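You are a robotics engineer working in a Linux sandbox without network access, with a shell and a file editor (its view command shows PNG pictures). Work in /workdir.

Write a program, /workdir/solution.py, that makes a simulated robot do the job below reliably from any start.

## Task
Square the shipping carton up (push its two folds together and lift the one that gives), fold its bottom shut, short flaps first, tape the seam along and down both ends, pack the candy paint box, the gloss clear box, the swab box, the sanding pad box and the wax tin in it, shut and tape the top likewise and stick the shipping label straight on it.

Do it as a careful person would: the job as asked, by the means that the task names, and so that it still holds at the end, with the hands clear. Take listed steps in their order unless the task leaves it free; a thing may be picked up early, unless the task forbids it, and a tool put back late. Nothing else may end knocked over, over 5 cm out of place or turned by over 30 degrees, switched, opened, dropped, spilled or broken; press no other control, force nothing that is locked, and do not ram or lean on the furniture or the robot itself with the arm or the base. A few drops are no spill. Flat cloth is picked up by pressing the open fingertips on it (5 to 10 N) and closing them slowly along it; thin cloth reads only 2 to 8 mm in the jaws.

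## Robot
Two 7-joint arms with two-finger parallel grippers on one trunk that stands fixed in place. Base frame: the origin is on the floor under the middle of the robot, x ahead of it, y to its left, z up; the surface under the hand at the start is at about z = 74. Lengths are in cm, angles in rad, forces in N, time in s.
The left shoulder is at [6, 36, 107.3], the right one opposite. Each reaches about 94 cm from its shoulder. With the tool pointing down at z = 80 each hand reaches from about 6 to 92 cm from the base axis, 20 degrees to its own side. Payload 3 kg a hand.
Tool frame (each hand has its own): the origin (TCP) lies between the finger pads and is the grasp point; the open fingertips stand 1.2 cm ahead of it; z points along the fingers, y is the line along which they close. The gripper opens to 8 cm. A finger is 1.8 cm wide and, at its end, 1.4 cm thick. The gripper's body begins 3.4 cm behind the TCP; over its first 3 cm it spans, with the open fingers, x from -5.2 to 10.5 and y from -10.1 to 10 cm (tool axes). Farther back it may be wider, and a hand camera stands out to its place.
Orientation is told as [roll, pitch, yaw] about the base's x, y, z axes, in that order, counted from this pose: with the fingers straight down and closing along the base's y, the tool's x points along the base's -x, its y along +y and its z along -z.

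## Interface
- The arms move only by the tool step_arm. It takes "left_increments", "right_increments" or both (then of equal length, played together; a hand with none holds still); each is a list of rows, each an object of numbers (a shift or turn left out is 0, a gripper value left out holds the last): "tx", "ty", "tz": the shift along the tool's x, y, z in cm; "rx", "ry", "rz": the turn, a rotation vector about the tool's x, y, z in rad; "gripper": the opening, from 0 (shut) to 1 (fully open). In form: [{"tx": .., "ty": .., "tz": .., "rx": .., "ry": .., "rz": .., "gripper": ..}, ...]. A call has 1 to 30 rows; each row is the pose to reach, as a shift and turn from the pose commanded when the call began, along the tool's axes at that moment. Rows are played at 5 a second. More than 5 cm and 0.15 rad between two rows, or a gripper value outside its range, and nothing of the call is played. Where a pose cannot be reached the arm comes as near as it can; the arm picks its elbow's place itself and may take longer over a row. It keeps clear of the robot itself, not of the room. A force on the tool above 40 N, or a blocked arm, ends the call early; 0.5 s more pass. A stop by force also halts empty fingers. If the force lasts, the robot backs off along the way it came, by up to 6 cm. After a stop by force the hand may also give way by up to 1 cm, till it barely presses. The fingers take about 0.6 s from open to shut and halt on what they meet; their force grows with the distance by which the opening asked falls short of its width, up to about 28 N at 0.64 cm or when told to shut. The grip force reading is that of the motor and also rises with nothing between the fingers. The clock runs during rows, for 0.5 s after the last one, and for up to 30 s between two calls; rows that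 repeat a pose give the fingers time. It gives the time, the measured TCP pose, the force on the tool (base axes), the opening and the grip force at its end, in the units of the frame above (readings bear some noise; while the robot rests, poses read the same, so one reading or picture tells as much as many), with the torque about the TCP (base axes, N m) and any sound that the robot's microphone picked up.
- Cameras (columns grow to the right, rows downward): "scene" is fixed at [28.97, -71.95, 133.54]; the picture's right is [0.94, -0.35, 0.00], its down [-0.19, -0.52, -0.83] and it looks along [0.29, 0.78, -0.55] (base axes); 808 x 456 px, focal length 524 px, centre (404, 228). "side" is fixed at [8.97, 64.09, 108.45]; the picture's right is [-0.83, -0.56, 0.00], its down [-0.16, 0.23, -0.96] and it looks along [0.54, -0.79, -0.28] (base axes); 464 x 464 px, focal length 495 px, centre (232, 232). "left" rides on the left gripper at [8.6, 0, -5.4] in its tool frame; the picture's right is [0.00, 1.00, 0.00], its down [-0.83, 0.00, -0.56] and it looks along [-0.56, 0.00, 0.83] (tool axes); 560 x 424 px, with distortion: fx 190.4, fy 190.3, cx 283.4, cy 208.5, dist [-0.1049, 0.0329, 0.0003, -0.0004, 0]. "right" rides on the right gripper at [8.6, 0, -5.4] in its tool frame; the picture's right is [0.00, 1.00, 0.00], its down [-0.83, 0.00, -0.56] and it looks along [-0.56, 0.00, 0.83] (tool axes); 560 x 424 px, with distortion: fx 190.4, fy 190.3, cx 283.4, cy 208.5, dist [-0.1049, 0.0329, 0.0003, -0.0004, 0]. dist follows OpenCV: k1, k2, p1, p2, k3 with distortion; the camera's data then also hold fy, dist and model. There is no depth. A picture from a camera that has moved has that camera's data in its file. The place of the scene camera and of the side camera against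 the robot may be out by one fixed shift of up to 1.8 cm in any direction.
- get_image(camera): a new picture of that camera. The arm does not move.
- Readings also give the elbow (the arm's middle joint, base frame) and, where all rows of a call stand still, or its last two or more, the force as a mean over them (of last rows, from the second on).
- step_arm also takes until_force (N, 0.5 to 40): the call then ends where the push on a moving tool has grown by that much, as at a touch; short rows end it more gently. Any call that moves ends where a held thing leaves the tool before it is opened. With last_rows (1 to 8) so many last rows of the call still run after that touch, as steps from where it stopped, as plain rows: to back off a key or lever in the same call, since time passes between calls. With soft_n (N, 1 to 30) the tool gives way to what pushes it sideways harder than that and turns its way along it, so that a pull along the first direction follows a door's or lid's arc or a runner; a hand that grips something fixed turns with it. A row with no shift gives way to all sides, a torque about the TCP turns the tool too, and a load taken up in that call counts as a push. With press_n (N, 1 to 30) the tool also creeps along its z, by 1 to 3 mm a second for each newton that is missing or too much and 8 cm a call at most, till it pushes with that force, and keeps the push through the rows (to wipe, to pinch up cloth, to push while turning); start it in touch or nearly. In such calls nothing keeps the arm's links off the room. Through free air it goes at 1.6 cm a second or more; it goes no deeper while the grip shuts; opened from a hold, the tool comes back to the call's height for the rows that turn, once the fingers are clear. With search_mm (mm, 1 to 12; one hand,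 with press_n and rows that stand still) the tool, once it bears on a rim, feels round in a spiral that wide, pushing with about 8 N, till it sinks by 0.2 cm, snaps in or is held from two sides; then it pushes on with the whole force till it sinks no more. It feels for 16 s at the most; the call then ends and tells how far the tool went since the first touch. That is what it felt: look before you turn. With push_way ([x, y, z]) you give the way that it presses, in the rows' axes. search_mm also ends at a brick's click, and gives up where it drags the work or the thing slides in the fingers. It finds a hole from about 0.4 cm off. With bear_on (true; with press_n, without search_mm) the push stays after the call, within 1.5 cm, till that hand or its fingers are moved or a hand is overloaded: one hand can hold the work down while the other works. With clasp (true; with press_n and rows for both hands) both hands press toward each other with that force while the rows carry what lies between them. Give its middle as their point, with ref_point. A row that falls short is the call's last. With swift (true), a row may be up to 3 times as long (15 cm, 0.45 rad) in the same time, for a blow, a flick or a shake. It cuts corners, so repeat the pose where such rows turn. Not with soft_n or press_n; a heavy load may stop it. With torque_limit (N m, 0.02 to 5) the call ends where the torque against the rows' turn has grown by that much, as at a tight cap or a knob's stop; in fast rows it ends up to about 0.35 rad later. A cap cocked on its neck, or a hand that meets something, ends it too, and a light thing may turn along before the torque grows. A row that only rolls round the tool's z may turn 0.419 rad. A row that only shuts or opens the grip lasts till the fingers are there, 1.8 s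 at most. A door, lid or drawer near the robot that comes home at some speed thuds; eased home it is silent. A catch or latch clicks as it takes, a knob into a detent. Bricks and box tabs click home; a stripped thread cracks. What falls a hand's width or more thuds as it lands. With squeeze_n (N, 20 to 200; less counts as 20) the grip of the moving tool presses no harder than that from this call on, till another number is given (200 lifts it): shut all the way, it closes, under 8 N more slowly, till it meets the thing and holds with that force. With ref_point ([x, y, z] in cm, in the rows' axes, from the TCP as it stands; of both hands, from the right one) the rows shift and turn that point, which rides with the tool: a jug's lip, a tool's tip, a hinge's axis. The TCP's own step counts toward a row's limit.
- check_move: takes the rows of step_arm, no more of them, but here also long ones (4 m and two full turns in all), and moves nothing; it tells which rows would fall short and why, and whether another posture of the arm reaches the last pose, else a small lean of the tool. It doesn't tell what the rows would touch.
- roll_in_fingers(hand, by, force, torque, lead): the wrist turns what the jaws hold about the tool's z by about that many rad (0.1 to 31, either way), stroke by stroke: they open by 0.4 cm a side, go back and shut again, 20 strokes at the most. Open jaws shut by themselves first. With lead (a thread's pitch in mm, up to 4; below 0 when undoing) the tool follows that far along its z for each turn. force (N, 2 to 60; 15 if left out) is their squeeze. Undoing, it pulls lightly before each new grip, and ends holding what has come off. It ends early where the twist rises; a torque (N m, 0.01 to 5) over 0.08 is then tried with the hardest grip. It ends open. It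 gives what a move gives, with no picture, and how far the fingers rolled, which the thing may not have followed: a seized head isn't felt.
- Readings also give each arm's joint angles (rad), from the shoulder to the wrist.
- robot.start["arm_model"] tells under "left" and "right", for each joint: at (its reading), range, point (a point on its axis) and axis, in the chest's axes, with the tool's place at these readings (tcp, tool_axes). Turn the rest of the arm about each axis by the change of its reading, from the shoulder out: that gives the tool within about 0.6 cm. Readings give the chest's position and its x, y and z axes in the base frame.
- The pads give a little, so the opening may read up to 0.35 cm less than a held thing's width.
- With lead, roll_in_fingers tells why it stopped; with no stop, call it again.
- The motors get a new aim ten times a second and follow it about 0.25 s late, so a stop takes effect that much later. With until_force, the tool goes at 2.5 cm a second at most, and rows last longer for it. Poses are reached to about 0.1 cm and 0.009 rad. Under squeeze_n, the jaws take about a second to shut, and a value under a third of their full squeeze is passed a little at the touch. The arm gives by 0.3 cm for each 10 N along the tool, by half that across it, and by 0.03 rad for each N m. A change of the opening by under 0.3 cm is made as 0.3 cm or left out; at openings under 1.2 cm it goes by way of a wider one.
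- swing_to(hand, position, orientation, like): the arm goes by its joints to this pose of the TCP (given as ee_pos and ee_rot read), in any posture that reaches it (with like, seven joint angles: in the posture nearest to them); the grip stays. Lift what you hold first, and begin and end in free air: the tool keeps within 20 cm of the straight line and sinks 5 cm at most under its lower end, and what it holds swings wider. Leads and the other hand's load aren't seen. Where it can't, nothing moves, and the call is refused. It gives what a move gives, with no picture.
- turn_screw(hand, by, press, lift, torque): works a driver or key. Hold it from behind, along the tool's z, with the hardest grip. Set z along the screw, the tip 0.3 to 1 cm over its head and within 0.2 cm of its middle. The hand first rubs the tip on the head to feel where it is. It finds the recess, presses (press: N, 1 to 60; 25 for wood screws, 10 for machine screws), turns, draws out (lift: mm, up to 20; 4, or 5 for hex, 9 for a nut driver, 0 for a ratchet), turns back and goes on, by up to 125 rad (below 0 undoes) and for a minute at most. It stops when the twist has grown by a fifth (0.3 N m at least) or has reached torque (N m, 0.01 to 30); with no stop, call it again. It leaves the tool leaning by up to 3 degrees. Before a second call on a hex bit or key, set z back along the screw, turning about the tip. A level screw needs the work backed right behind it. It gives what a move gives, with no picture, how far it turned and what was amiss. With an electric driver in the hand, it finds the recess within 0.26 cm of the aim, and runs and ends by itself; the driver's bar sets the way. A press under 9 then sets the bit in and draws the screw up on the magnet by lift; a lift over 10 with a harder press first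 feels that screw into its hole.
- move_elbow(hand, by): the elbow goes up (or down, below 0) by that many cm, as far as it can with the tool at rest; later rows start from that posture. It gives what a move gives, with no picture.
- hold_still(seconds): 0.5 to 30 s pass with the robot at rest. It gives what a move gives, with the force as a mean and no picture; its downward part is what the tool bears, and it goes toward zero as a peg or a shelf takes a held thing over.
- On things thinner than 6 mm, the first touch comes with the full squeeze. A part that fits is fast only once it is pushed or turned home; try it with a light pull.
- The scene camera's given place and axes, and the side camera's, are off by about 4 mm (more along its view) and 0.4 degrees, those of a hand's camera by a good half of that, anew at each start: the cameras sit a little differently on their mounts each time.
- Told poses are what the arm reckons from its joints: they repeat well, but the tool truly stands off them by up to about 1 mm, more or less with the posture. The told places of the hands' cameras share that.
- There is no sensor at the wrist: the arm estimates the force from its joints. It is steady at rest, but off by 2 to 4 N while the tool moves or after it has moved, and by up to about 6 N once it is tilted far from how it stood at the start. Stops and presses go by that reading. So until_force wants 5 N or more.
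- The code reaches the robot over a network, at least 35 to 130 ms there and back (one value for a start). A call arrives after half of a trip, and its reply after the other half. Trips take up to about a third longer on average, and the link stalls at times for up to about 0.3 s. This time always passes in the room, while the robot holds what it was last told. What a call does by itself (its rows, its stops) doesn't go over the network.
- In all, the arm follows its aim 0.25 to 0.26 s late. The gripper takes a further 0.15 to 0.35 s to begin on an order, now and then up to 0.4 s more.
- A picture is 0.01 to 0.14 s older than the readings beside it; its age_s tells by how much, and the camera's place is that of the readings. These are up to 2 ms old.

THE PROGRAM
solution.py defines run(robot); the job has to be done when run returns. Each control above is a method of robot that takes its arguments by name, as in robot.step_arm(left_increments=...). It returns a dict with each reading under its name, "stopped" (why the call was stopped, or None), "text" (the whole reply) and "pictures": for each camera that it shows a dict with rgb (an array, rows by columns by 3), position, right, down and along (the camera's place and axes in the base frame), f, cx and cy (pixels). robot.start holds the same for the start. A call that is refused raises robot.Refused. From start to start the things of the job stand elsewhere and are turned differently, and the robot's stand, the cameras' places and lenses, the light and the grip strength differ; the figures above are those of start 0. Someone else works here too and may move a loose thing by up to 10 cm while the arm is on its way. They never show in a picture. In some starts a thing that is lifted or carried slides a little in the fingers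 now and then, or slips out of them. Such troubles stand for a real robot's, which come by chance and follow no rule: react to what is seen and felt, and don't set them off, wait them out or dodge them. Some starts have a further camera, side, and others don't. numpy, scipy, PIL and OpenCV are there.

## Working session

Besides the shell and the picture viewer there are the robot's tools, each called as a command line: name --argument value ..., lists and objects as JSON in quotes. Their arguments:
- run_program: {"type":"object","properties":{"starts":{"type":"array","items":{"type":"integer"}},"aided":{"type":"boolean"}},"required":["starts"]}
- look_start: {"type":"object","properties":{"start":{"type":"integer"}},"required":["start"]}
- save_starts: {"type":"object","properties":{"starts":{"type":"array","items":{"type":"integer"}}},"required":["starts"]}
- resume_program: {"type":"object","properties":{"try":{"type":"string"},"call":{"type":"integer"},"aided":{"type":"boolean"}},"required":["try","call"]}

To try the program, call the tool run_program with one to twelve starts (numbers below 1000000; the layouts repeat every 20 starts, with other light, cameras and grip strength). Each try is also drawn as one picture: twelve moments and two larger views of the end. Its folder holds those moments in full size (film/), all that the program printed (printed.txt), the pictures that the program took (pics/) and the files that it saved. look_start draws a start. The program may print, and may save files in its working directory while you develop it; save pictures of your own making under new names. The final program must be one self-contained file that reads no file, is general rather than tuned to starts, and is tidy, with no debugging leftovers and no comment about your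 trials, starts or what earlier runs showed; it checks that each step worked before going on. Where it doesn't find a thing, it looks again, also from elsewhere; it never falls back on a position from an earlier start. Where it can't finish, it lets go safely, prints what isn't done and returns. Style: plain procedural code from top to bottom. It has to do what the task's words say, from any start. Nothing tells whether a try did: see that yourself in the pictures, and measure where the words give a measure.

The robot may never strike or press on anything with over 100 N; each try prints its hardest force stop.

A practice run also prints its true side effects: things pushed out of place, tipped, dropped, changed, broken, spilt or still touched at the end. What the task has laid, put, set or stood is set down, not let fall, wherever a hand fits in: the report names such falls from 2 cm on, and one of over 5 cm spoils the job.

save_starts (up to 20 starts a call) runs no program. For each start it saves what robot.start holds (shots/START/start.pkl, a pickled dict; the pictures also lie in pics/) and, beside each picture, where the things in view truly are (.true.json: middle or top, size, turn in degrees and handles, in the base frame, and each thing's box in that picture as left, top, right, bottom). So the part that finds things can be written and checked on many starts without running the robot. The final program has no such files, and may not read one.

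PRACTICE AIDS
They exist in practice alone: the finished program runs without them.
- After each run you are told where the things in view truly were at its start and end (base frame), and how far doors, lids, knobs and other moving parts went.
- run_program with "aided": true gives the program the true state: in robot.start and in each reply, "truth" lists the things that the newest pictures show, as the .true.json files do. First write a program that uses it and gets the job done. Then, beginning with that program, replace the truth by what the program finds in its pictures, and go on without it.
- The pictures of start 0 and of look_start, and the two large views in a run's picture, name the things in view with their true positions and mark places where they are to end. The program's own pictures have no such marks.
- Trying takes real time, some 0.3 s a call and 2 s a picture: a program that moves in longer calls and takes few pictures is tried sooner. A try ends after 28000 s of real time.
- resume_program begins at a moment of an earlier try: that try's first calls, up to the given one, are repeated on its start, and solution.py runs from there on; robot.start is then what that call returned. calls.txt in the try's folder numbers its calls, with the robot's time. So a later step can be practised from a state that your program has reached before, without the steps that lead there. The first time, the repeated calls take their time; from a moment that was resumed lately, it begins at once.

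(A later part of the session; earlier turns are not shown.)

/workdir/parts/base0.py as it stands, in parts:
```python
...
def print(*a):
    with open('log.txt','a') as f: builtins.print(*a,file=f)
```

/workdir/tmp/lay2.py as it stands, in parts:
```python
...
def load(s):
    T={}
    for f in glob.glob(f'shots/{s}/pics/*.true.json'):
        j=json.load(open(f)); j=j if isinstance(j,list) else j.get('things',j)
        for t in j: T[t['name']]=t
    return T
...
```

```bash
cd /workdir; cat fin/c_look.py fin/c_seek.py fin/dev.py
```

```text
# ---------------------------------------------------------------- matching outlines in the hand cameras' pictures

def ramp(values, low, high):
    return np.clip((values - low) / (high - low), 0, 1)


# How much a pixel is of a colour, from the logarithms of red / green, blue / green and its brightness.
COLOURS = {
    'card': lambda r, b, light: ramp(r - b, 0.17, 0.33) * ramp(r, 0.0, 0.08),
    'red': lambda r, b, light: ramp(r + b, 0.12, 0.4) * ramp(r, 0.1, 0.25),
    'blue': lambda r, b, light: ramp(b - r, 0.15, 0.45) * ramp(b, 0.0, 0.1),
    'green': lambda r, b, light: ramp(-r, 0.0, 0.38) * ramp(-b, -0.05, 0.05),
    'yellow': lambda r, b, light: ramp(-b - 1.5 * np.abs(r - 0.08), 0.25, 0.5),
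    'grey': lambda r, b, light: ramp(np.hypot(r, b), 0.2, 0.1),
    'white': lambda r, b, light: ramp(np.hypot(r, b), 0.2, 0.12) * ramp(light, -0.2, 0.25),
}


def log_colours(picture):
    return np.log(cv2.GaussianBlur(picture['rgb'].astype(np.float32), (0, 0), 0.7) + 4)


def grey_of(picture):
    """The colour that a camera gives the grey body of its own hand."""
    return np.median(log_colours(picture)[380:420, 100:460], axis=(0, 1))


def view_from(picture, grey, width):
    """A picture's true colours, the part that the hand (open by width) leaves free, and the camera's pose."""
    red, green, blue = np.moveaxis(log_colours(picture) - grey, 2, 0)
    rows, columns = np.indices(red.shape)
    free = (rows > 3) & (rows < np.where(np.abs(columns - picture['cx']) < 9 * width - 6, 352, 256))
    return SimpleNamespace(lens=picture, colours=(red - green, blue - green, (red + green + blue) / 3),
                           free=free.astype(np.float32), position=np.array(picture['position']),
                           frame=np.column_stack([picture['right'], picture['down'], picture['along']]))


def look(hand, width=None):
    picture = state.robot.get_image(camera=hand)['pictures'][hand]
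    KEEP(hand, picture)
    return view_from(picture, state.grey[hand], width or opening(hand))


def seen_from(view, origin, frame):
    """The same view, with its camera's pose told in another frame."""
    return SimpleNamespace(**vars(view) | {'position': (view.position - origin) @ frame, 'frame': frame.T @ view.frame})


def on_screen(view, points):
    """Where points fall on the plane one unit in front of the camera."""
    local = (points - view.position) @ view.frame
    return local[..., :2] / np.maximum(local[..., 2:], 0.5)


def sample(view, image, points):
    """An image's values where the camera sees these points (an array of n x m x 3), 0 outside it."""
    lens, flat = view.lens, on_screen(view, points)
    squared = (flat ** 2).sum(axis=-1, keepdims=True)
    bent = flat * (1 + lens['dist'][0] * squared + lens['dist'][1] * squared ** 2)
    pixels = np.clip(bent * [lens['f'], lens['fy']] + [lens['cx'], lens['cy']], -9, 9999)
    return cv2.remap(image, pixels.astype(np.float32), None, cv2.INTER_LINEAR)


def prism(outline, low, high):
    """The faces of an upright prism."""
    bottom, top = (np.array([[*corner, z] for corner in outline]) for z in (low, high))
    return [bottom, top] + [np.array([bottom[k - 1], bottom[k], top[k], top[k - 1]]) for k in range(len(outline))]


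def block(half_x, half_y, low, high, x=0.0, y=0.0):
    return prism([(x + u * half_x, y + v * half_y) for u, v in ((-1, -1), (1, -1), (1, 1), (-1, 1))], low, high)


def drum(radius, low, high, x=0.0, y=0.0):
    return prism([(x + radius * cos(angle), y + radius * sin(angle)) for angle in range(0, 360, 15)], low, high)


def placed(points, places):
    """Points (n x 3) turned and shifted to each of the places (x, y, yaw)."""
    x, y, yaw = np.atleast_2d(places).T[..., None]
    u, v, w = points.T
    return np.stack([x + u * cos(yaw) - v * sin(yaw), y + u * sin(yaw) + v * cos(yaw), w + 0 * x], axis=-1)


def outline(view, faces, place, spacing):
    """Points on the outline of the faces as the camera sees them at a place, and the way outward from each."""
    eye = rot(Z, -place[2]) @ (view.position - [place[0], place[1], 0])
    edges = {tuple(sorted((tuple(face[k - 1]), tuple(face[k])))) for face in faces for k in range(len(face))}
    points, normals = [], []
    for start, end in np.array(sorted(edges)):
        count = int(np.ceil(np.linalg.norm(end - start) / spacing))
        points += [start + (end - start) * (k + 0.5) / count for k in range(count)] * 2
        normal = unit(np.cross(end - start, start - eye))
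        normals += [normal] * count + [-normal] * count
    points, normals = np.array(points), np.array(normals)
    probes = on_screen(view, placed(points + normals * 0.01, place)[0])
    covered = np.zeros(len(points), bool)
    for face in faces:
        corners = on_screen(view, placed(face, place)[0])
        sides, spokes = np.roll(corners, -1, axis=0) - corners, probes[:, None] - corners
        turns = sides[:, 0] * spokes[..., 1] - sides[:, 1] * spokes[..., 0]
        covered |= (turns > 0).all(axis=1) | (turns < 0).all(axis=1)
    return points[~covered], normals[~covered]


def contrast(view, image, points, normals, places, depth):
    """For each place, how many of the outline's points have the colour inside them and not outside."""
    total = []
    for some in np.array_split(places, 1 + len(places) // 2000):
        step = sum(sample(view, image, placed(points - normals * gap, some))
                   - sample(view, image, placed(points + normals * gap, some)) for gap in (depth / 2.5, depth)) / 2
        total.append((step * sample(view, view.free, placed(points, some))).sum(axis=1))
    return np.concatenate(total)


def match(views, colour, faces, guess, reach, turn, step=1.0):
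    """The place (x, y, yaw), within reach and turn of a guess, where the faces' outline fits a colour's edges best,
    and the share of that outline which shows there."""
    images = [cv2.GaussianBlur(COLOURS[colour](*view.colours).astype(np.float32), (0, 0), 1.2) for view in views]
    radius = max(np.hypot(face[:, 0], face[:, 1]).max() for face in faces)
    place, shifts, turns = np.array(guess, float), int(reach / step), int(np.radians(turn) * radius / step)
    while step > 0.03:
        grid = np.mgrid[-shifts:shifts + 1, -shifts:shifts + 1, -turns:turns + 1].reshape(3, -1).T
        places = place + grid * [step, step, np.degrees(step / radius)]
        outlines = [outline(view, faces, place, radius / 12) for view in views]
        score = sum(contrast(view, image, *edge, places, max(1.5 * step, 0.4))
                    for view, image, edge in zip(views, images, outlines))
        place, step, shifts, turns = places[score.argmax()], step / 2, 2, 2 if turn else 0
    count = sum(len(points) for points, _ in outlines)
    shown = sum(sample(view, view.free, placed(points, place)).sum() for view, (points, _) in zip(views, outlines))
    LOG_MATCH(colour, place - guess, score.max() / max(shown, 0.7 * count))
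    return place, score.max() / max(shown, 0.7 * count)


# ---------------------------------------------------------------- the shapes of things

FLAT_SHAPE = block(13.75, 20.3, TABLE, TABLE + 0.7, y=-0.3)
GUN_HUB = drum(3.6, 2.4, 2.5, x=12.6, y=2.56)


def gun_looks(attitude, yaw=0):
    """The colour and shape by which the tape gun is known on the bench: handle and hub, side plate, or handle and roll."""
    handle = block(6.5, GUN_WIDTH / 2, -1.5, 1.5, x=0.6)
    if attitude == 'hub up':
        colour, faces = 'red', handle + GUN_HUB
    elif attitude == 'hub down':
        colour, faces = 'grey', prism([(5.3, 1.4), (5.3, -4.2), (16, -4.2), (23.9, 2.9), (23.3, 3.7)], 2.7, 2.9)
    else:
        standing = rot(Y, -21) @ rot(X, -90)
        colour, faces = 'card', [face @ standing.T for face in handle + drum(5.3, -2.5, 2.5, x=12.6, y=2.56)]
    return colour, [face @ rot(Z, yaw).T + Z * GUN_HEIGHT for face in faces]


def handle_shape(height, pitch):
    return [face @ rot(Y, pitch).T + Z * height for face in block(6.5, GUN_WIDTH / 2, -1.5, 1.5)]


def lying_shape(angle, near=WALL / 2 + FLAP):
    """The carton on one long wall, its short walls raised by angle, reaching near towards the robot."""
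    lean = np.array([-cos(angle), sin(angle)]) * HINGE_SHORT
    middle = np.array([0, TABLE + CARD / 2 + lean[1]])
    corners = [middle + [side * (HINGE_LONG + CARD / 2), level * CARD / 2] + level * lean
               for side, level in ((-1, -1), (1, -1), (1, 1), (-1, 1))]
    return [face[:, [2, 0, 1]] for face in prism(corners, -near, WALL / 2 + FLAP)]


def standing_shape(top, short, long):
    """The standing carton with its upper short and long flaps folded inward by these angles."""
    faces = block(HINGE_SHORT + 0.15, HINGE_LONG + 0.15, TABLE, top - 0.2)
    for out, half, hinge, drop, angle in ((X, 11.9, HINGE_SHORT, 0.25, long), (Y, 8.2, HINGE_LONG, 0.55, short)):
        for side in (out, -out):
            root, wide = side * (hinge + 0.1) + Z * (top - drop), np.cross(Z, side) * half
            end = root + FLAP * (Z * cos(angle) - side * sin(angle))
            faces.append(np.array([root - wide, root + wide, end + wide, end - wide]))
    return faces


def standing_shapes(top):
    return {flaps: standing_shape(top, *flaps) for flaps in ((0, 0), (90, 0), (90, 15), (90, HALF_SHUT), (90, 90))}


def good_shape(good, base):
    length, width, height = good.size
    if length == width:
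        return drum(width / 2, base + height - 0.3, base + height)
    return block(length / 2, width / 2, base, base + height)


def fallen_shapes(good):
    """The shapes that one of the goods may have after a fall, by their heights. Its thin side is along y if not up."""
    length, width, height = good.size
    shapes = {height: good_shape(good, BOARD)}
    if length == width:
        band = [face @ rot(X, 90) for face in drum(width / 2, -height / 2, height / 2)]    # only its top looks grey
        return shapes | {width: [face + Z * (BOARD + width / 2) for face in band if face[:, 2].min() > 0.3]}
    return shapes | {tall: block(wide / 2, height / 2, BOARD, BOARD + tall)
                     for wide, tall in ((length, width), (width, length)) if tall > height + 0.5}


def label_shape(height):
    return block(LABEL / 2, 3.8, height, height)[:1]


# ---------------------------------------------------------------- finding things

def half_turns(degrees):
    """The same angle between -180 and 180."""
    return (degrees + 180) % 360 - 180


def near(place, other, distance, turn):
    return np.hypot(*(place - other)[:2]) < distance and abs(half_turns(place[2] - other[2])) < turn


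def view_pose(target, side, back, height):
    """Fingers down, with the camera back from the target towards side."""
    return at_height(at_height(target, 0) + side * (back - CAMERA), height), axes(-Z, side)


def look_from(hand, pose, posture='down', rise=3.0, roll=0.0):
    if np.greater(apart(state.aim[hand], pose), (0.5, 0.05)).any():
        travel(hand, pose, posture, rise, roll)
    if opening(hand) < 4:
        set_grip(hand, 6)
    return look(hand)


def find(name, views_of, looks, area, reach, turn, clear, step=1.0):
    """Search an area for a thing, if need be again from higher up and from either side.
    Gives its place, the key of the looks (colour and shape) that fit it best, and the views."""
    for aside, higher in (0, 0), (0, 5), (7, 5), (-7, 5):
        views = views_of(area + Y * aside, higher)
        fits = {key: match(views, colour, faces, area, reach, turn, step) for key, (colour, faces) in looks.items()}
        best = max(fits, key=lambda key: fits[key][1])
        LOG_FIT(name, best, fits)
        if fits[best][1] > clear:
            return fits[best][0], best, views
    raise Trouble(name + ' was not found')


def close_in(name, hand, hover, colour, faces, place, turn, grip):
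    """Hover over a thing and look again, until it lies right where the hand is aimed."""
    for _ in range(4):
        move(hand, hover(place), grip=grip)
        aimed, (place, quality) = place, match([look(hand)], colour, faces, place, 12, turn)
        LOG_FIT(name, 'near', {'near': (place, quality)})
        if quality < 0.4:
            break
        if near(place, aimed, 1.5, 5):
            return place
    raise Trouble(name + ' was lost from sight')


def find_carton(shapes, area):
    """Look at the carton with both hands, from the left and from the right."""
    def views_of(target, higher):
        return [look_from(hand, view_pose(target, rot(Z, area[2]) @ unit([-0.6, side, 0]), 22, 113 + higher), roll=-50)
                for hand, side in zip(HANDS, (1, -1))]

    looks = {key: ('card', faces) for key, faces in shapes.items()}
    place, shape, views = find('the carton', views_of, looks, area, 14, 40, 0.25)
    return place + state.bias, shape, views


def check_carton(hands, faces, place):
    """Look from where the hands hover whether the carton is still at its place."""
    seen, quality = match([look(hand) for hand in hands], 'card', faces, place, 12, 20)
    LOG(' hover', seen - place, quality)
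    if quality > 0.3 and not near(seen, place, 1.5, 4):
        raise Trouble('the carton has been moved')


def tape_along(views, place, top):
    """How much more amber than the card beside it the carton is along its seam and on both end walls."""
    middle, (across, along, _) = at_height(place, top), rot(Z, place[2]).T
    spots = [middle + along * way for way in np.linspace(-10, 10, 7)]
    spots += [middle + along * side * (HINGE_LONG + CARD / 2) - Z * 2.5 for side in (1, -1)]
    points = np.array(spots)[:, None] + across * np.array([-4.6, -4, 4, 4.6, -1, -0.4, 0.4, 1])[:, None]
    left, right = (sample(view, view.colours[0] - view.colours[1], points) for view in views)
    left, right = (amber[:, 4:].mean(axis=1) - amber[:, :4].mean(axis=1) for amber in (left, right))
    LOG('tape shows', left, right)
    return [*np.maximum(left, right)[:-2], left[-2], right[-1]]



import builtins, pickle, traceback
def LOG(*a):
    with open('log.txt','a') as f: builtins.print(*[np.round(np.array(x,float),2).tolist() if isinstance(x,(np.ndarray,float,np.floating)) else x for x in a],file=f)
state.truth,state.heard,state.count,state.known,state.tag=[], '', 0, {}, ''
def NOTE(truth):
    if truth is None: return
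    state.truth=truth
def TR(): return {t['name']:t for t in state.truth}
def LOG_HEARD(reply):
    NOTE(reply.get('truth'))
    if 'snap' in reply['text'] and 'tape' in state.tag: LOG('SNAP',[l for l in reply['text'].split('\n') if 'snap' in l][0][:100],[f.line[:60] for f in traceback.extract_stack() if f.name=='run_tape'],np.round(WHERE(np.array([51,-10,TOP_UPRIGHT if 'top' in state.tag else TOP_INVERTED]),10),1),FF())
    state.heard += ' '.join(line[7:] for line in reply['text'].split('\n') if line.startswith('heard'))
def look(hand, width=None):
    r=state.robot.get_image(camera=hand); NOTE(r.get('truth')); picture=r['pictures'][hand]; state.count+=1
    pickle.dump(dict(pic=picture,truth=r.get('truth'),tool=measured(hand),hand=hand,grey=state.grey[hand],width=width or opening(hand)),open(f'v{state.count:03d}_{state.tag}_{hand}.pkl','wb'))
    return view_from(picture, state.grey[hand], width or opening(hand))
def SHOT(cam='scene'):
    r=state.robot.get_image(camera=cam); NOTE(r.get('truth')); return r['pictures'][cam]
def QQ(h): return np.round(state.last[h+'_joint angles'],2).tolist()
def FF(): return f"L{state.last['left_wrist_force']} R{state.last['right_wrist_force']}".replace(' ','').replace('R',' R')
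def THETA(): return [t['now'] if 'back' not in n else round(180-t['now'],1) for n,t in TR().items() if n.endswith('wall')][:1]
def FLAPS():
    return ' '.join(f"{n[16:].replace(' flap','').replace('bottom','B').replace('top','T').replace('front','f').replace('back','b').replace('left','l').replace('right','r').replace(' ','')}={t['now']:.0f}" for n,t in sorted(TR().items()) if 'flap' in n)
def TRUE_PLACE(name):
    T=TR()
    if 'carton' in name:
        W={n.split()[2]:np.array(t['centre']) for n,t in T.items() if n.endswith('wall')}; c=T.get('shipping carton')
        if 'left' in W and 'right' in W and THETA()[0]>80:
            d=W['left']-W['right']; d*=np.sign(d[1]); return np.r_[((W['left']+W['right'])/2)[:2],np.degrees(np.arctan2(-d[0],d[1]))]
        if c and c['foot_top_z'][1]<75: return np.r_[(np.array(c['centre'])+rot(Z,c['yaw'])@X*8.5)[:2],c['yaw']+90]
        if c and 'back' in W: return np.r_[((W['back']+c['centre'])/2)[:2],(c['yaw']+180)%180-90]
        return None
    for n,t in T.items():
        if n.endswith(name.replace('the ','')):
            return np.r_[(t['handles'][0] if 'gun' in n else t['centre'])[:2],t['yaw']+(90 if 'label' in n else 0)]
def ERR(name,place):
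    t=TRUE_PLACE(name)
    if t is None: return ''
    e=place-t; e[2]=0 if 'tin' in name else (e[2]+90)%180-90
    return f'err {np.round(e,1).tolist()}'.replace(', ',',')
def LOG_FIT(name,best,fits):
    LOG(f' v{state.count}',name[-12:],best,str(np.round(fits[best][0],1).tolist()).replace(' ',''),'q',' '.join(f'{q:.2f}'[1:] for _,q in fits.values()),ERR(name,fits[best][0]),*([THETA(),FLAPS()] if 'carton' in name and state.truth else []))
def LOG_HOVER(tag,hands,faces,place,colour='card'):
    V=[look(h) for h in hands]; a,qa=match(V,colour,faces,place,1,2); b,qb=match(V,colour,faces,place,12,20)
    LOG(f' v{state.count} hover',tag,np.round(a-place,1),round(float(qa),2),np.round(b-place,1),round(float(qb),2))
def LOG_AT(good,shape,place,turns):
    a,qa=match([look('left')],good.colour,shape,place,3,20*turns,.5); LOG(f' v{state.count} at',np.round(a-place,1),round(float(qa),2),ERR(good.name,place))
def LOG_STEP(name):
    state.tag=name.replace('the ','').replace(' ','')[:9]; LOG('##',name,state.last['time_s'],'call',getattr(state,'calls',''),state.heard); state.heard=''
def LOG_TROUBLE(e):
    LOG('EXC',' < '.join(f'{f.name}:{f.line[:50]}' for f in traceback.extract_tb(e.__traceback__)[::-1][:4]),repr(e))
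    LOG('   ',state.last['time_s'],*[f"{h} {state.last[h+'_ee_pos']} {QQ(h)} w{opening(h)}" for h in HANDS],FF(),state.heard)
def WHERE(middle,yaw):
    p,R=measured('right'); return rot(Z,yaw).T@(p+R@GUN_HOLD.T@(GUN_ROLLER-GUN_GRIP)-middle)
def SLIP():
    g=TR().get('red tape gun')
    if not g: return ''
    p,R=measured('right'); return np.round(GUN_HOLD@R.T@(np.array(g['centre'])-p)+GUN_GRIP-[9.38,1.69,0],1)
def LOG_ROLL(end,middle,yaw,press):
    LOG(' roll',np.round(WHERE(middle,yaw),1),round(press,1),np.round(rot(Z,yaw).T@force('right'),0),state.heard.replace('rip, ','').replace('rip',''),SLIP(),MARGIN('right')); state.heard=''
def MARGIN(h):
    lo,hi=np.transpose(state.arms[h]['range']); q=np.array(state.last[h+'_joint angles']); m=np.minimum(q-lo,hi-q); return f'q{m.argmin()+1}:{m.min():.2f}'
def LOG_LABEL(tag,place,*a):
    SHOT(); t=TR().get('shipping label')
    LOG(' label',tag,t and f"{np.round(rot(Z,place[2]).T@(np.array(t['centre'])-at_height(place,TOP_UPRIGHT)),1).tolist()} yaw {t['yaw']-place[2]:.1f} tilt {t['tilt']} z {t['foot_top_z']}",FF())
def INIT(robot):
    state.robot,state.last=robot,robot.start
    state.arms=robot.start.get('arm_model',ARM0); state.aim={h:measured(h) for h in HANDS}
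    state.bias=np.zeros(3)
    state.grey={h:grey_of(robot.get_image(camera=h)['pictures'][h]) for h in HANDS}
def STEPS_FROM(robot,first,last=99):
    INIT(robot)
    for step in STEPS[first:last]:
        if not attempt(*step): break
main=JOB=run
def run(robot):
    try: main(robot)
    except Exception as e: LOG_TROUBLE(e); LOG(traceback.format_exc()[-600:])
    LOG('## end',state.last['time_s'])
def LOG_MATCH(colour,d,q):
    import sys
    if sys._getframe(2).f_code.co_name in ('pack','take_label'): LOG(' match',colour,np.round(d,1),round(float(q),2))
```

```bash
cd /workdir; cat pk.py; for r in 084_start13 084_start11 084_start19; do ls runs/$r/*tapetop_left.pkl | tail -1; grep "tape shows" runs/$r/log.txt; done; python3 - <<'E'
import cv2,numpy as np,glob,pickle
ims=[]
for r in ('084_start13','084_start11','084_start19'):
    f=sorted(glob.glob(f'runs/{r}/*tapetop_left.pkl'))[-1]
    im=pickle.load(open(f,'rb'))['pic']['rgb'][:,:,::-1]
    a=cv2.resize(im[110:270,190:390],None,fx=3,fy=3,interpolation=cv2.INTER_CUBIC)
    row=[a]
    for n in (5,6):
        c=cv2.imread(f'runs/{r}/c_{n:02d}.png')
        row.append(cv2.resize(c[100:260,300:500],None,fx=3,fy=3,interpolation=cv2.INTER_CUBIC))
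    ims.append(np.hstack(row))
cv2.imwrite('tmp/o.png',np.vstack(ims))
E
```

```text
#!/usr/bin/env python3
# pk.py x0 y0 x1 y1 zoom run:n ...
import pickle,glob,cv2,sys,numpy as np
x0,y0,x1,y1=map(int,sys.argv[1:5]); z=float(sys.argv[5]); ims=[]
for a in sys.argv[6:]:
    r,n=a.split(':'); f=glob.glob(f'/workdir/runs/{r}*/v{int(n):03d}_*.pkl')[0]
    i=cv2.resize(pickle.load(open(f,'rb'))['pic']['rgb'][y0:y1,x0:x1],None,fx=z,fy=z,interpolation=cv2.INTER_CUBIC).copy()
    cv2.putText(i,a,(4,14),0,.5,(255,255,0),1); ims.append(i)
per=max(1,1400//ims[0].shape[1])
while len(ims)%per and len(ims)>per: ims.append(0*ims[0])
cv2.imwrite('/workdir/tmp/o.png',np.vstack([np.hstack(ims[k:k+per]) for k in range(0,len(ims),per)])[:,:,::-1])
runs/084_start13/v102_tapetop_left.pkl
tape shows [0.1, 0.12, 0.13, 0.16, 0.17, 0.17, 0.2, 0.54, 0.11] [0.21, 0.22, 0.27, 0.38, 0.5, 0.6, 0.69, 0.68, 0.49]
tape shows [0.07, 0.09, 0.12, 0.14, 0.16, 0.18, 0.19, 0.54, 0.08] [0.21, 0.22, 0.27, 0.38, 0.5, 0.59, 0.68, 0.68, 0.45]
tape shows [-0.02, 0.08, 0.05, 0.08, 0.07, 0.08, 0.14, 0.0, -0.04] [0.05, 0.1, 0.08, 0.17, 0.02, 0.0, 0.01, 0.0, 0.01]
tape shows [0.18, 0.21, 0.2, 0.22, 0.23, 0.23, 0.25, 0.26, 0.2] [0.29, 0.32, 0.37, 0.46, 0.55, 0.62, 0.66, 0.66, 0.33]
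runs/084_start11/v102_tapetop_left.pkl
tape shows [0.11, 0.14, 0.16, 0.18, 0.19, 0.19, 0.21, 0.47, 0.12] [0.22, 0.24, 0.31, 0.42, 0.51, 0.6, 0.67, 0.63, 0.43]
tape shows [0.1, 0.12, 0.15, 0.17, 0.18, 0.2, 0.19, 0.48, 0.11] [0.22, 0.24, 0.31, 0.42, 0.51, 0.6, 0.67, 0.62, 0.42]
tape shows [0.0, 0.13, 0.06, 0.03, 0.06, 0.09, 0.11, -0.0, 0.0] [0.06, 0.08, 0.11, 0.1, -0.0, 0.02, 0.0, 0.01, 0.01]
tape shows [0.22, 0.25, 0.26, 0.25, 0.24, 0.24, 0.25, 0.35, 0.24] [0.29, 0.32, 0.37, 0.45, 0.55, 0.61, 0.66, 0.66, 0.35]
runs/084_start19/v102_tapetop_left.pkl
tape shows [0.11, 0.13, 0.17, 0.18, 0.18, 0.18, 0.19, 0.47, 0.09] [0.23, 0.26, 0.35, 0.47, 0.55, 0.65, 0.7, 0.7, 0.18]
tape shows [0.09, 0.13, 0.15, 0.17, 0.17, 0.17, 0.18, 0.46, 0.07] [0.22, 0.26, 0.34, 0.46, 0.56, 0.62, 0.71, 0.7, 0.17]
tape shows [-0.01, 0.01, 0.03, 0.05, 0.08, 0.09, 0.09, 0.0, -0.01] [0.07, 0.09, 0.12, 0.18, -0.0, -0.0, 0.01, 0.02, -0.0]
tape shows [0.23, 0.25, 0.25, 0.24, 0.23, 0.23, 0.24, 0.32, 0.22] [0.39, 0.5, 0.57, 0.61, 0.63, 0.66, 0.71, 0.7, 0.38]
```

View /workdir/tmp/o.png

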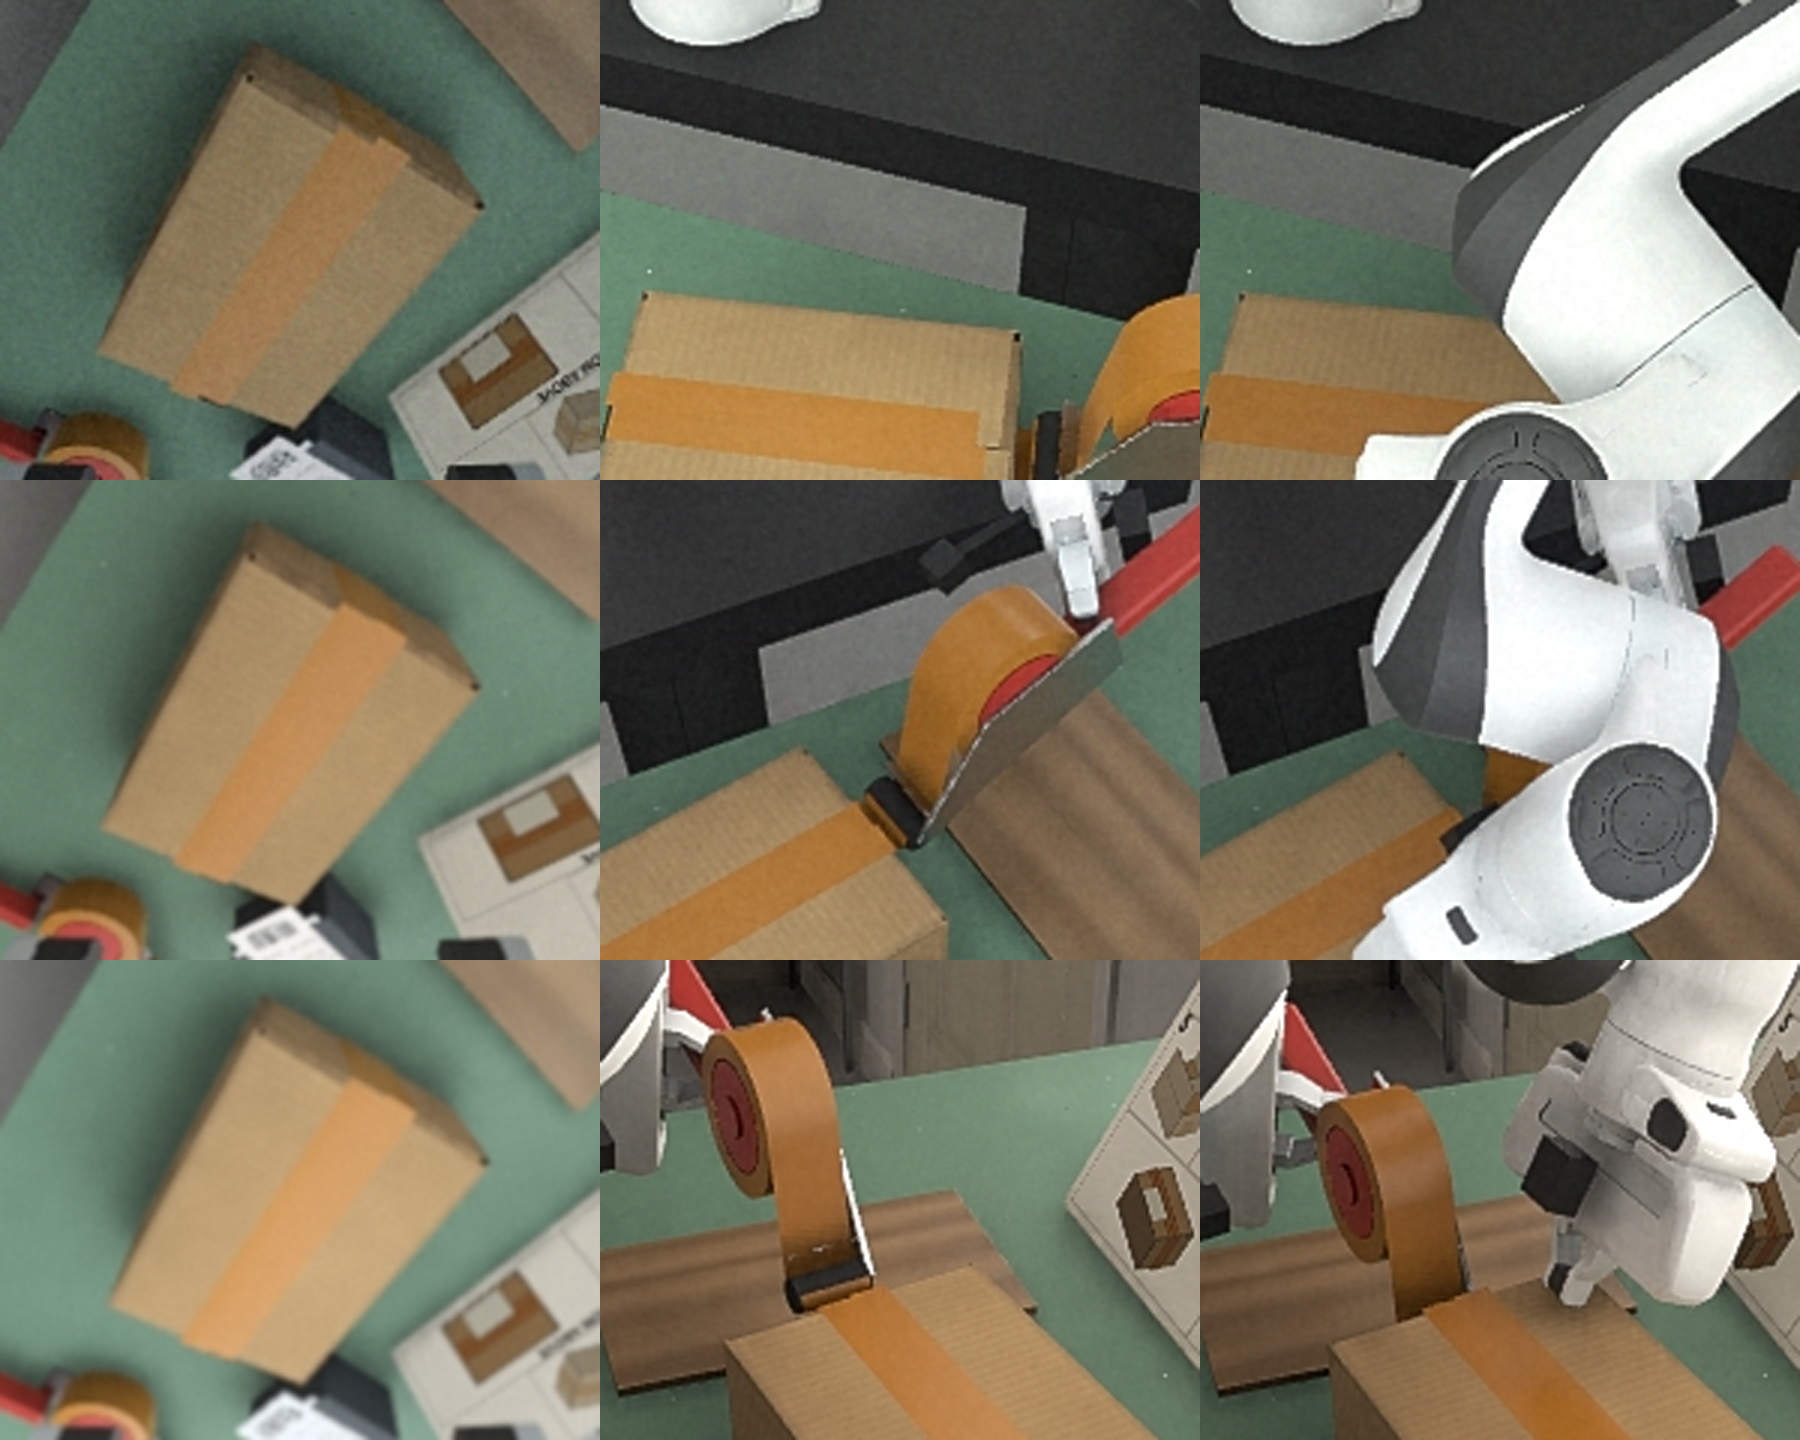

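```bash
cd /workdir; python3 - <<'E'
import glob,re,ast
for f in sorted(glob.glob('runs/0[6-8]*/log.txt')):
    L=open(f).read().split('\n'); rolls=[]; step=''; err=''
    for l in L:
        if l.startswith('## '): step=l[3:18]; rolls=[]
        if 'the carton' in l and 'err' in l: err=re.search(r'err (\[.*?\])',l).group(1)
        if l.startswith(' roll '):
            rolls.append(l)
            if len(rolls)==8:
                g=lambda l:re.findall(r'\[.*?\]',l)
                print(f[5:16],step[5:12],err,'top',g(rolls[5])[0],g(rolls[5])[1],'wall',g(rolls[6])[0],'SNAP' if 'snap' in rolls[6] else '    ','cut',g(rolls[7])[0],'snap' if 'snap' in rolls[7] else '    ',g(rolls[7])[-1] )
                rolls=[]
E
```

```text
062_start3/ the top [-0.1,0.2,0.1] top [-0.1, 10.9, 1.0] [-3.0, -0.0, 3.0] wall [-0.0, 13.5, -4.7]      cut [-0.0, 13.9, -4.6] snap [-0.0, 0.0, -0.2]
063_start0/ the bot [0.2,0.1,0.2] top [-0.1, 11.2, 0.9] [-2.0, -1.0, 0.0] wall [-0.0, 13.2, -4.6]      cut [-0.0, 13.7, -4.7] snap [-0.3, 0.0, -0.0]
063_start1/ the bot [-0.2,-0.1,-0.0] top [-0.0, 11.2, 0.7] [1.0, -3.0, -1.0] wall [-0.2, 13.1, -4.7]      cut [0.1, 13.7, -4.8] snap [-0.6, 0.0, -0.0]
063_start1/ the bot [-0.2,-0.1,-0.3] top [-0.1, 11.1, 0.8] [2.0, -5.0, -0.0] wall [-0.0, 13.0, -4.8]      cut [-0.1, 13.5, -4.8] snap [-0.4, 0.0, -0.1]
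063_start2/ the bot [-0.2,-0.6,-1.0] top [-0.0, 11.1, 0.8] [-3.0, 2.0, 2.0] wall [-0.0, 13.4, -4.6]      cut [0.1, 14.0, -4.8] snap [-0.4, 0.1, -0.0]
063_start4/ the bot [-0.1,-0.1,-0.4] top [-0.1, 11.3, 1.2] [-0.0, 0.0, 1.0] wall [-0.0, 13.2, -4.7] SNAP cut [-0.0, 13.5, -4.7] snap [0.1, 0.1, -0.0]
063_start4/ the bot [-0.1,-0.1,-0.2] top [-0.0, 11.4, 1.4] [-1.0, -1.0, -3.0] wall [-0.2, 12.8, -4.7] SNAP cut [-0.1, 13.3, -4.8] snap [-0.1, 0.0, -0.0]
063_start4/ the bot [-0.0,-0.1,-0.2] top [0.0, 11.3, 1.2] [-1.0, -1.0, -3.0] wall [-0.1, 12.7, -4.7] SNAP cut [0.0, 13.2, -4.7] snap [-0.2, -0.0, 0.1]
063_start4/ the bot [-0.1,-0.0,-0.3] top [0.1, 11.3, 1.1] [-1.0, -0.0, -2.0] wall [-0.2, 12.9, -4.6]      cut [0.1, 13.3, -4.7] snap [-0.1, -0.0, 0.0]
070_start0/ the bot [0.1,-0.0,0.3] top [-0.1, 11.2, 1.0] [-3.0, -1.0, 2.0] wall [-0.2, 12.6, -4.8]      cut [0.0, 13.2, -4.7] snap [-0.2, -0.1, -0.0]
070_start0/ the top [0.2,0.1,0.7] top [0.2, 11.3, 1.0] [-2.0, -0.0, -2.0] wall [0.1, 13.1, -4.7]      cut [0.1, 13.7, -4.8] snap [-0.1, -0.0, 0.0]
070_start1/ the bot [-0.2,-0.1,-0.3] top [-0.1, 11.1, 0.9] [1.0, -1.0, 3.0] wall [-0.2, 12.5, -4.9]      cut [0.1, 13.0, -4.7] snap [-0.4, 0.0, -0.0]
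070_start1/ the top [-0.2,-0.2,-0.1] top [0.1, 11.2, 0.8] [1.0, -3.0, -1.0] wall [-0.0, 12.9, -4.7]      cut [-0.0, 13.4, -4.7] snap [-0.5, 0.0, -0.1]
070_start2/ the bot [-0.1,-0.7,-0.6] top [-0.1, 10.9, 0.9] [-2.0, -0.0, 1.0] wall [-0.1, 13.3, -4.6]      cut [-0.0, 13.8, -4.7] snap [-0.2, -0.0, -0.1]
070_start2/ the top [-0.1,-0.6,-0.4] top [0.2, 11.0, 0.8] [-3.0, 2.0, 3.0] wall [-0.2, 13.3, -4.7]      cut [-0.0, 13.8, -4.7] snap [-0.2, -0.0, 0.0]
070_start4/ the bot [-0.0,-0.0,-0.3] top [-0.0, 11.3, 1.1] [0.0, -2.0, -1.0] wall [-0.1, 13.1, -4.9]      cut [-0.1, 13.5, -4.7] snap [-0.1, -0.0, 0.0]
070_start4/ the top [-0.1,-0.0,0.1] top [-0.0, 11.0, 1.1] [1.0, -2.0, 4.0] wall [-0.1, 13.4, -4.9]      cut [-0.1, 13.8, -4.8] snap [-0.0, 0.0, 0.0]
070_start5/ the bot [0.2,-0.2,-0.1] top [0.0, 11.2, 0.7] [2.0, -1.0, 0.0] wall [-0.3, 12.5, -4.9]      cut [0.1, 13.1, -4.8] snap [-0.6, 0.0, -0.0]
070_start5/ the top [0.1,-0.2,-0.0] top [-0.0, 11.3, 0.7] [2.0, -2.0, -3.0] wall [-0.1, 13.0, -4.8]      cut [-0.0, 13.6, -4.7] snap [-0.6, 0.0, -0.0]
074_start1/ the bot [-0.2,-0.1,-0.0] top [0.2, 11.4, 0.8] [1.0, -2.0, -2.0] wall [-0.1, 12.5, -4.9]      cut [0.1, 13.0, -4.8] snap [-0.4, 0.0, -0.0]
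074_start1/ the top [-0.2,-0.1,-0.0] top [-0.0, 11.1, 0.8] [1.0, -3.0, 2.0] wall [-0.1, 12.7, -4.8]      cut [0.0, 13.3, -4.7] snap [-0.5, -0.0, -0.1]
074_start10 the bot [-0.2,-0.3,-0.3] top [-0.0, 11.2, 0.7] [0.0, -0.0, -1.0] wall [-0.0, 12.8, -4.7]      cut [0.1, 13.4, -4.6]      [-0.7, 0.0, -0.1]
074_start10 the top [-0.2,-0.3,0.3] top [0.0, 11.2, 0.7] [-1.0, 0.0, -5.0] wall [-0.2, 12.9, -4.8]      cut [0.1, 13.5, -4.7]      [-0.6, 0.0, 0.0]
074_start3/ the bot [-0.1,0.1,-0.4] top [-0.0, 11.1, 1.0] [-2.0, 1.0, 0.0] wall [-0.2, 12.7, -4.8]      cut [0.1, 13.2, -4.7] snap [-0.1, -0.1, 0.0]
074_start3/ the top [-0.1,0.1,0.1] top [-0.0, 11.0, 1.0] [-2.0, 1.0, 3.0] wall [-0.1, 12.9, -4.7] SNAP cut [0.1, 13.5, -4.7] snap [-0.2, -0.1, -0.1]
074_start8/ the bot [-0.3,-0.2,-0.4] top [0.0, 11.1, 0.9] [4.0, -1.0, 0.0] wall [-0.1, 11.9, -4.5]      cut [0.1, 12.4, -4.6] snap [-0.3, 0.0, 0.0]
074_start8/ the top [-0.3,-0.3,-0.0] top [-0.1, 11.2, 0.9] [2.0, 1.0, 1.0] wall [-0.0, 13.1, -4.8]      cut [-0.2, 13.6, -4.7] snap [-0.3, -0.0, -0.1]
074_start9/ the bot [0.3,0.2,-0.4] top [0.0, 11.3, 1.0] [0.0, 2.0, -3.0] wall [-0.1, 12.6, -4.8]      cut [0.0, 13.4, -4.7] snap [-0.2, 0.0, -0.1]
074_start9/ the top [0.3,0.2,0.2] top [0.0, 11.3, 1.0] [-1.0, 1.0, -2.0] wall [-0.0, 12.8, -4.8] SNAP cut [-0.0, 13.3, -4.7] snap [-0.1, -0.2, 0.1]
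075_start11 the bot [-0.0,-0.2,-0.3] top [0.1, 11.2, 0.9] [-1.0, 1.0, -3.0] wall [-0.3, 12.5, -4.8]      cut [0.1, 13.0, -4.7]      [-0.4, 0.1, 0.0]
075_start12 the bot [0.1,-0.1,-0.4] top [0.1, 11.0, 0.9] [-3.0, -4.0, -0.0] wall [0.0, 12.3, -4.9]      cut [-0.0, 12.7, -4.7] snap [-0.2, -0.1, -0.1]
075_start12 the top [0.1,-0.1,0.0] top [0.3, 11.0, 0.9] [-2.0, -7.0, 3.0] wall [0.1, 13.2, -4.7]      cut [-0.0, 13.5, -4.7] snap [-0.2, -0.1, -0.0]
075_start13 the bot [-0.2,-0.2,0.0] top [0.1, 11.2, 1.1] [2.0, 1.0, -1.0] wall [0.0, 12.5, -4.7]      cut [0.0, 13.0, -4.8] snap [-0.0, -0.2, -0.0]
075_start13 the top [-0.2,-0.1,0.1] top [0.0, 11.3, 1.1] [-1.0, 1.0, -1.0] wall [-0.1, 13.0, -4.8] SNAP cut [0.0, 13.6, -4.7] snap [-0.0, -0.1, 0.0]
075_start13 the top [-0.2,-0.1,0.1] top [-0.0, 11.3, 0.8] [2.0, -1.0, -1.0] wall [-0.2, 12.4, -4.6] SNAP cut [0.1, 13.4, -4.7] snap [-0.5, -0.1, -0.2]
075_start14 the bot [0.0,-0.2,2.2] top [-0.1, 11.3, 0.8] [3.0, 3.0, -0.0] wall [0.0, 12.2, -4.5]      cut [-0.0, 13.0, -4.6]      [-0.4, 0.1, -0.1]
075_start14 the top [0.1,-0.1,2.0] top [0.1, 11.2, 0.8] [2.0, 2.0, 3.0] wall [-0.1, 12.7, -4.7]      cut [-0.0, 13.5, -4.6] snap [-0.4, -0.0, -0.1]
075_start15 the bot [-0.1,-0.3,-0.4] top [0.3, 11.4, 0.8] [2.0, -0.0, 0.0] wall [-0.1, 12.3, -4.7]      cut [0.0, 13.1, -4.7] snap [-0.3, -0.1, 0.0]
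075_start15 the top [-0.3,-0.2,0.2] top [0.0, 11.3, 0.9] [1.0, -1.0, -4.0] wall [-0.0, 12.9, -4.7]      cut [-0.1, 13.6, -4.7] snap [-0.3, -0.0, 0.1]
075_start16 the bot [-0.1,-0.4,-0.1] top [-0.1, 11.0, 0.8] [-6.0, 2.0, -2.0] wall [-0.2, 12.7, -4.8]      cut [0.0, 13.3, -4.7] snap [-0.4, 0.1, -0.1]
075_start16 the top [-0.2,-0.1,0.1] top [-0.1, 11.1, 0.7] [-5.0, 3.0, -3.0] wall [-0.1, 13.2, -4.7]      cut [-0.1, 13.8, -4.7] snap [-0.4, -0.0, -0.0]
075_start6/ the bot [-0.1,0.3,-0.9] top [-0.0, 11.2, 1.0] [3.0, -1.0, 5.0] wall [-0.2, 12.2, -4.7]      cut [-0.1, 12.5, -4.7] snap [-0.2, -0.1, -0.1]
075_start6/ the top [-0.0,-0.2,-0.6] top [-0.1, 11.3, 1.1] [2.0, -2.0, 1.0] wall [-0.1, 13.1, -4.8] SNAP cut [0.0, 13.7, -4.8] snap [-0.1, -0.1, -0.0]
075_start7/ the bot [0.1,0.0,-1.1] top [-0.1, 11.2, 1.1] [-0.0, -2.0, -0.0] wall [-0.1, 13.0, -4.8]      cut [0.1, 13.4, -4.7] snap [-0.1, 0.0, -0.0]
075_start7/ the top [-0.1,0.0,0.3] top [0.1, 11.1, 1.1] [-0.0, -4.0, 1.0] wall [-0.1, 13.3, -4.8]      cut [0.1, 13.8, -4.7] snap [-0.1, 0.0, -0.1]
077_start13 the bot [-0.1,-0.2,-0.3] top [-0.0, 11.4, 0.9] [2.0, 2.0, -3.0] wall [-0.1, 12.5, -4.8]      cut [0.0, 12.8, -4.6] snap [-0.2, -0.1, 0.0]
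077_start13 the top [-0.2,-0.1,0.2] top [0.0, 11.3, 0.9] [2.0, -0.0, -2.0] wall [0.0, 12.8, -4.7] SNAP cut [-0.0, 13.6, -4.7] snap [-0.4, -0.0, -0.2]
077_start13 the top [-0.2,-0.1,0.2] top [0.0, 11.3, 1.0] [1.0, 0.0, -2.0] wall [0.0, 12.9, -4.7] SNAP cut [-0.1, 13.5, -4.7] snap [-0.2, -0.1, -0.1]
077_start17 the bot [-0.2,-0.2,-0.3] top [-0.1, 11.2, 0.8] [0.0, 1.0, 0.0] wall [-0.1, 12.6, -4.9]      cut [-0.0, 13.0, -4.7]      [-0.5, -0.1, 0.1]
077_start17 the top [-0.2,-0.1,0.2] top [0.0, 11.0, 0.7] [-2.0, 2.0, 2.0] wall [-0.1, 12.6, -4.9]      cut [-0.1, 13.2, -4.7]      [-0.5, -0.1, -0.1]
077_start18 the bot [-0.2,-0.2,0.2] top [-0.1, 11.2, 1.0] [2.0, 2.0, -0.0] wall [-0.1, 13.1, -4.6]      cut [-0.0, 13.5, -4.7] snap [-0.1, -0.0, -0.0]
077_start18 the top [-0.4,0.1,0.9] top [0.3, 11.0, 1.0] [3.0, 3.0, 1.0] wall [0.0, 13.3, -4.8]      cut [0.0, 13.8, -4.6] snap [-0.2, 0.0, -0.0]
077_start19 the bot [0.2,-0.1,0.8] top [0.2, 11.3, 0.7] [0.0, 2.0, -1.0] wall [-0.1, 12.4, -4.9]      cut [-0.0, 13.0, -4.8]      [-0.5, 0.0, 0.0]
084_start11 the bot [-0.2,-0.2,-0.5] top [0.0, 11.2, 0.8] [0.0, 1.0, -1.0] wall [-0.0, 12.5, -4.8]      cut [0.0, 13.1, -4.7] snap [-0.4, -0.0, -0.1]
084_start11 the top [-0.2,-0.2,0.2] top [-0.1, 11.2, 0.9] [-1.0, 0.0, 0.0] wall [-0.1, 13.0, -4.7]      cut [0.1, 13.6, -4.6] snap [-0.3, -0.0, 0.0]
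084_start13 the bot [-0.1,-0.2,-0.2] top [0.1, 11.2, 1.0] [1.0, 1.0, -4.0] wall [-0.0, 11.9, -4.7]      cut [0.1, 12.8, -4.7] snap [-0.2, -0.1, -0.1]
084_start13 the top [-0.3,0.0,0.2] top [0.1, 11.2, 0.8] [2.0, 2.0, -2.0] wall [-0.1, 12.7, -4.8] SNAP cut [-0.0, 13.5, -4.7] snap [-0.3, -0.0, -0.2]
084_start19 the bot [0.2,-0.1,0.8] top [0.1, 11.2, 0.7] [0.0, 3.0, 1.0] wall [0.0, 12.3, -4.7]      cut [0.1, 12.9, -4.7] snap [-0.6, 0.0, -0.2]
084_start19 the top [0.1,0.0,1.0] top [-0.1, 11.0, 0.7] [0.0, 0.0, 2.0] wall [-0.0, 12.7, -4.9]      cut [0.1, 13.4, -4.6]      [-0.6, -0.0, 0.1]
```

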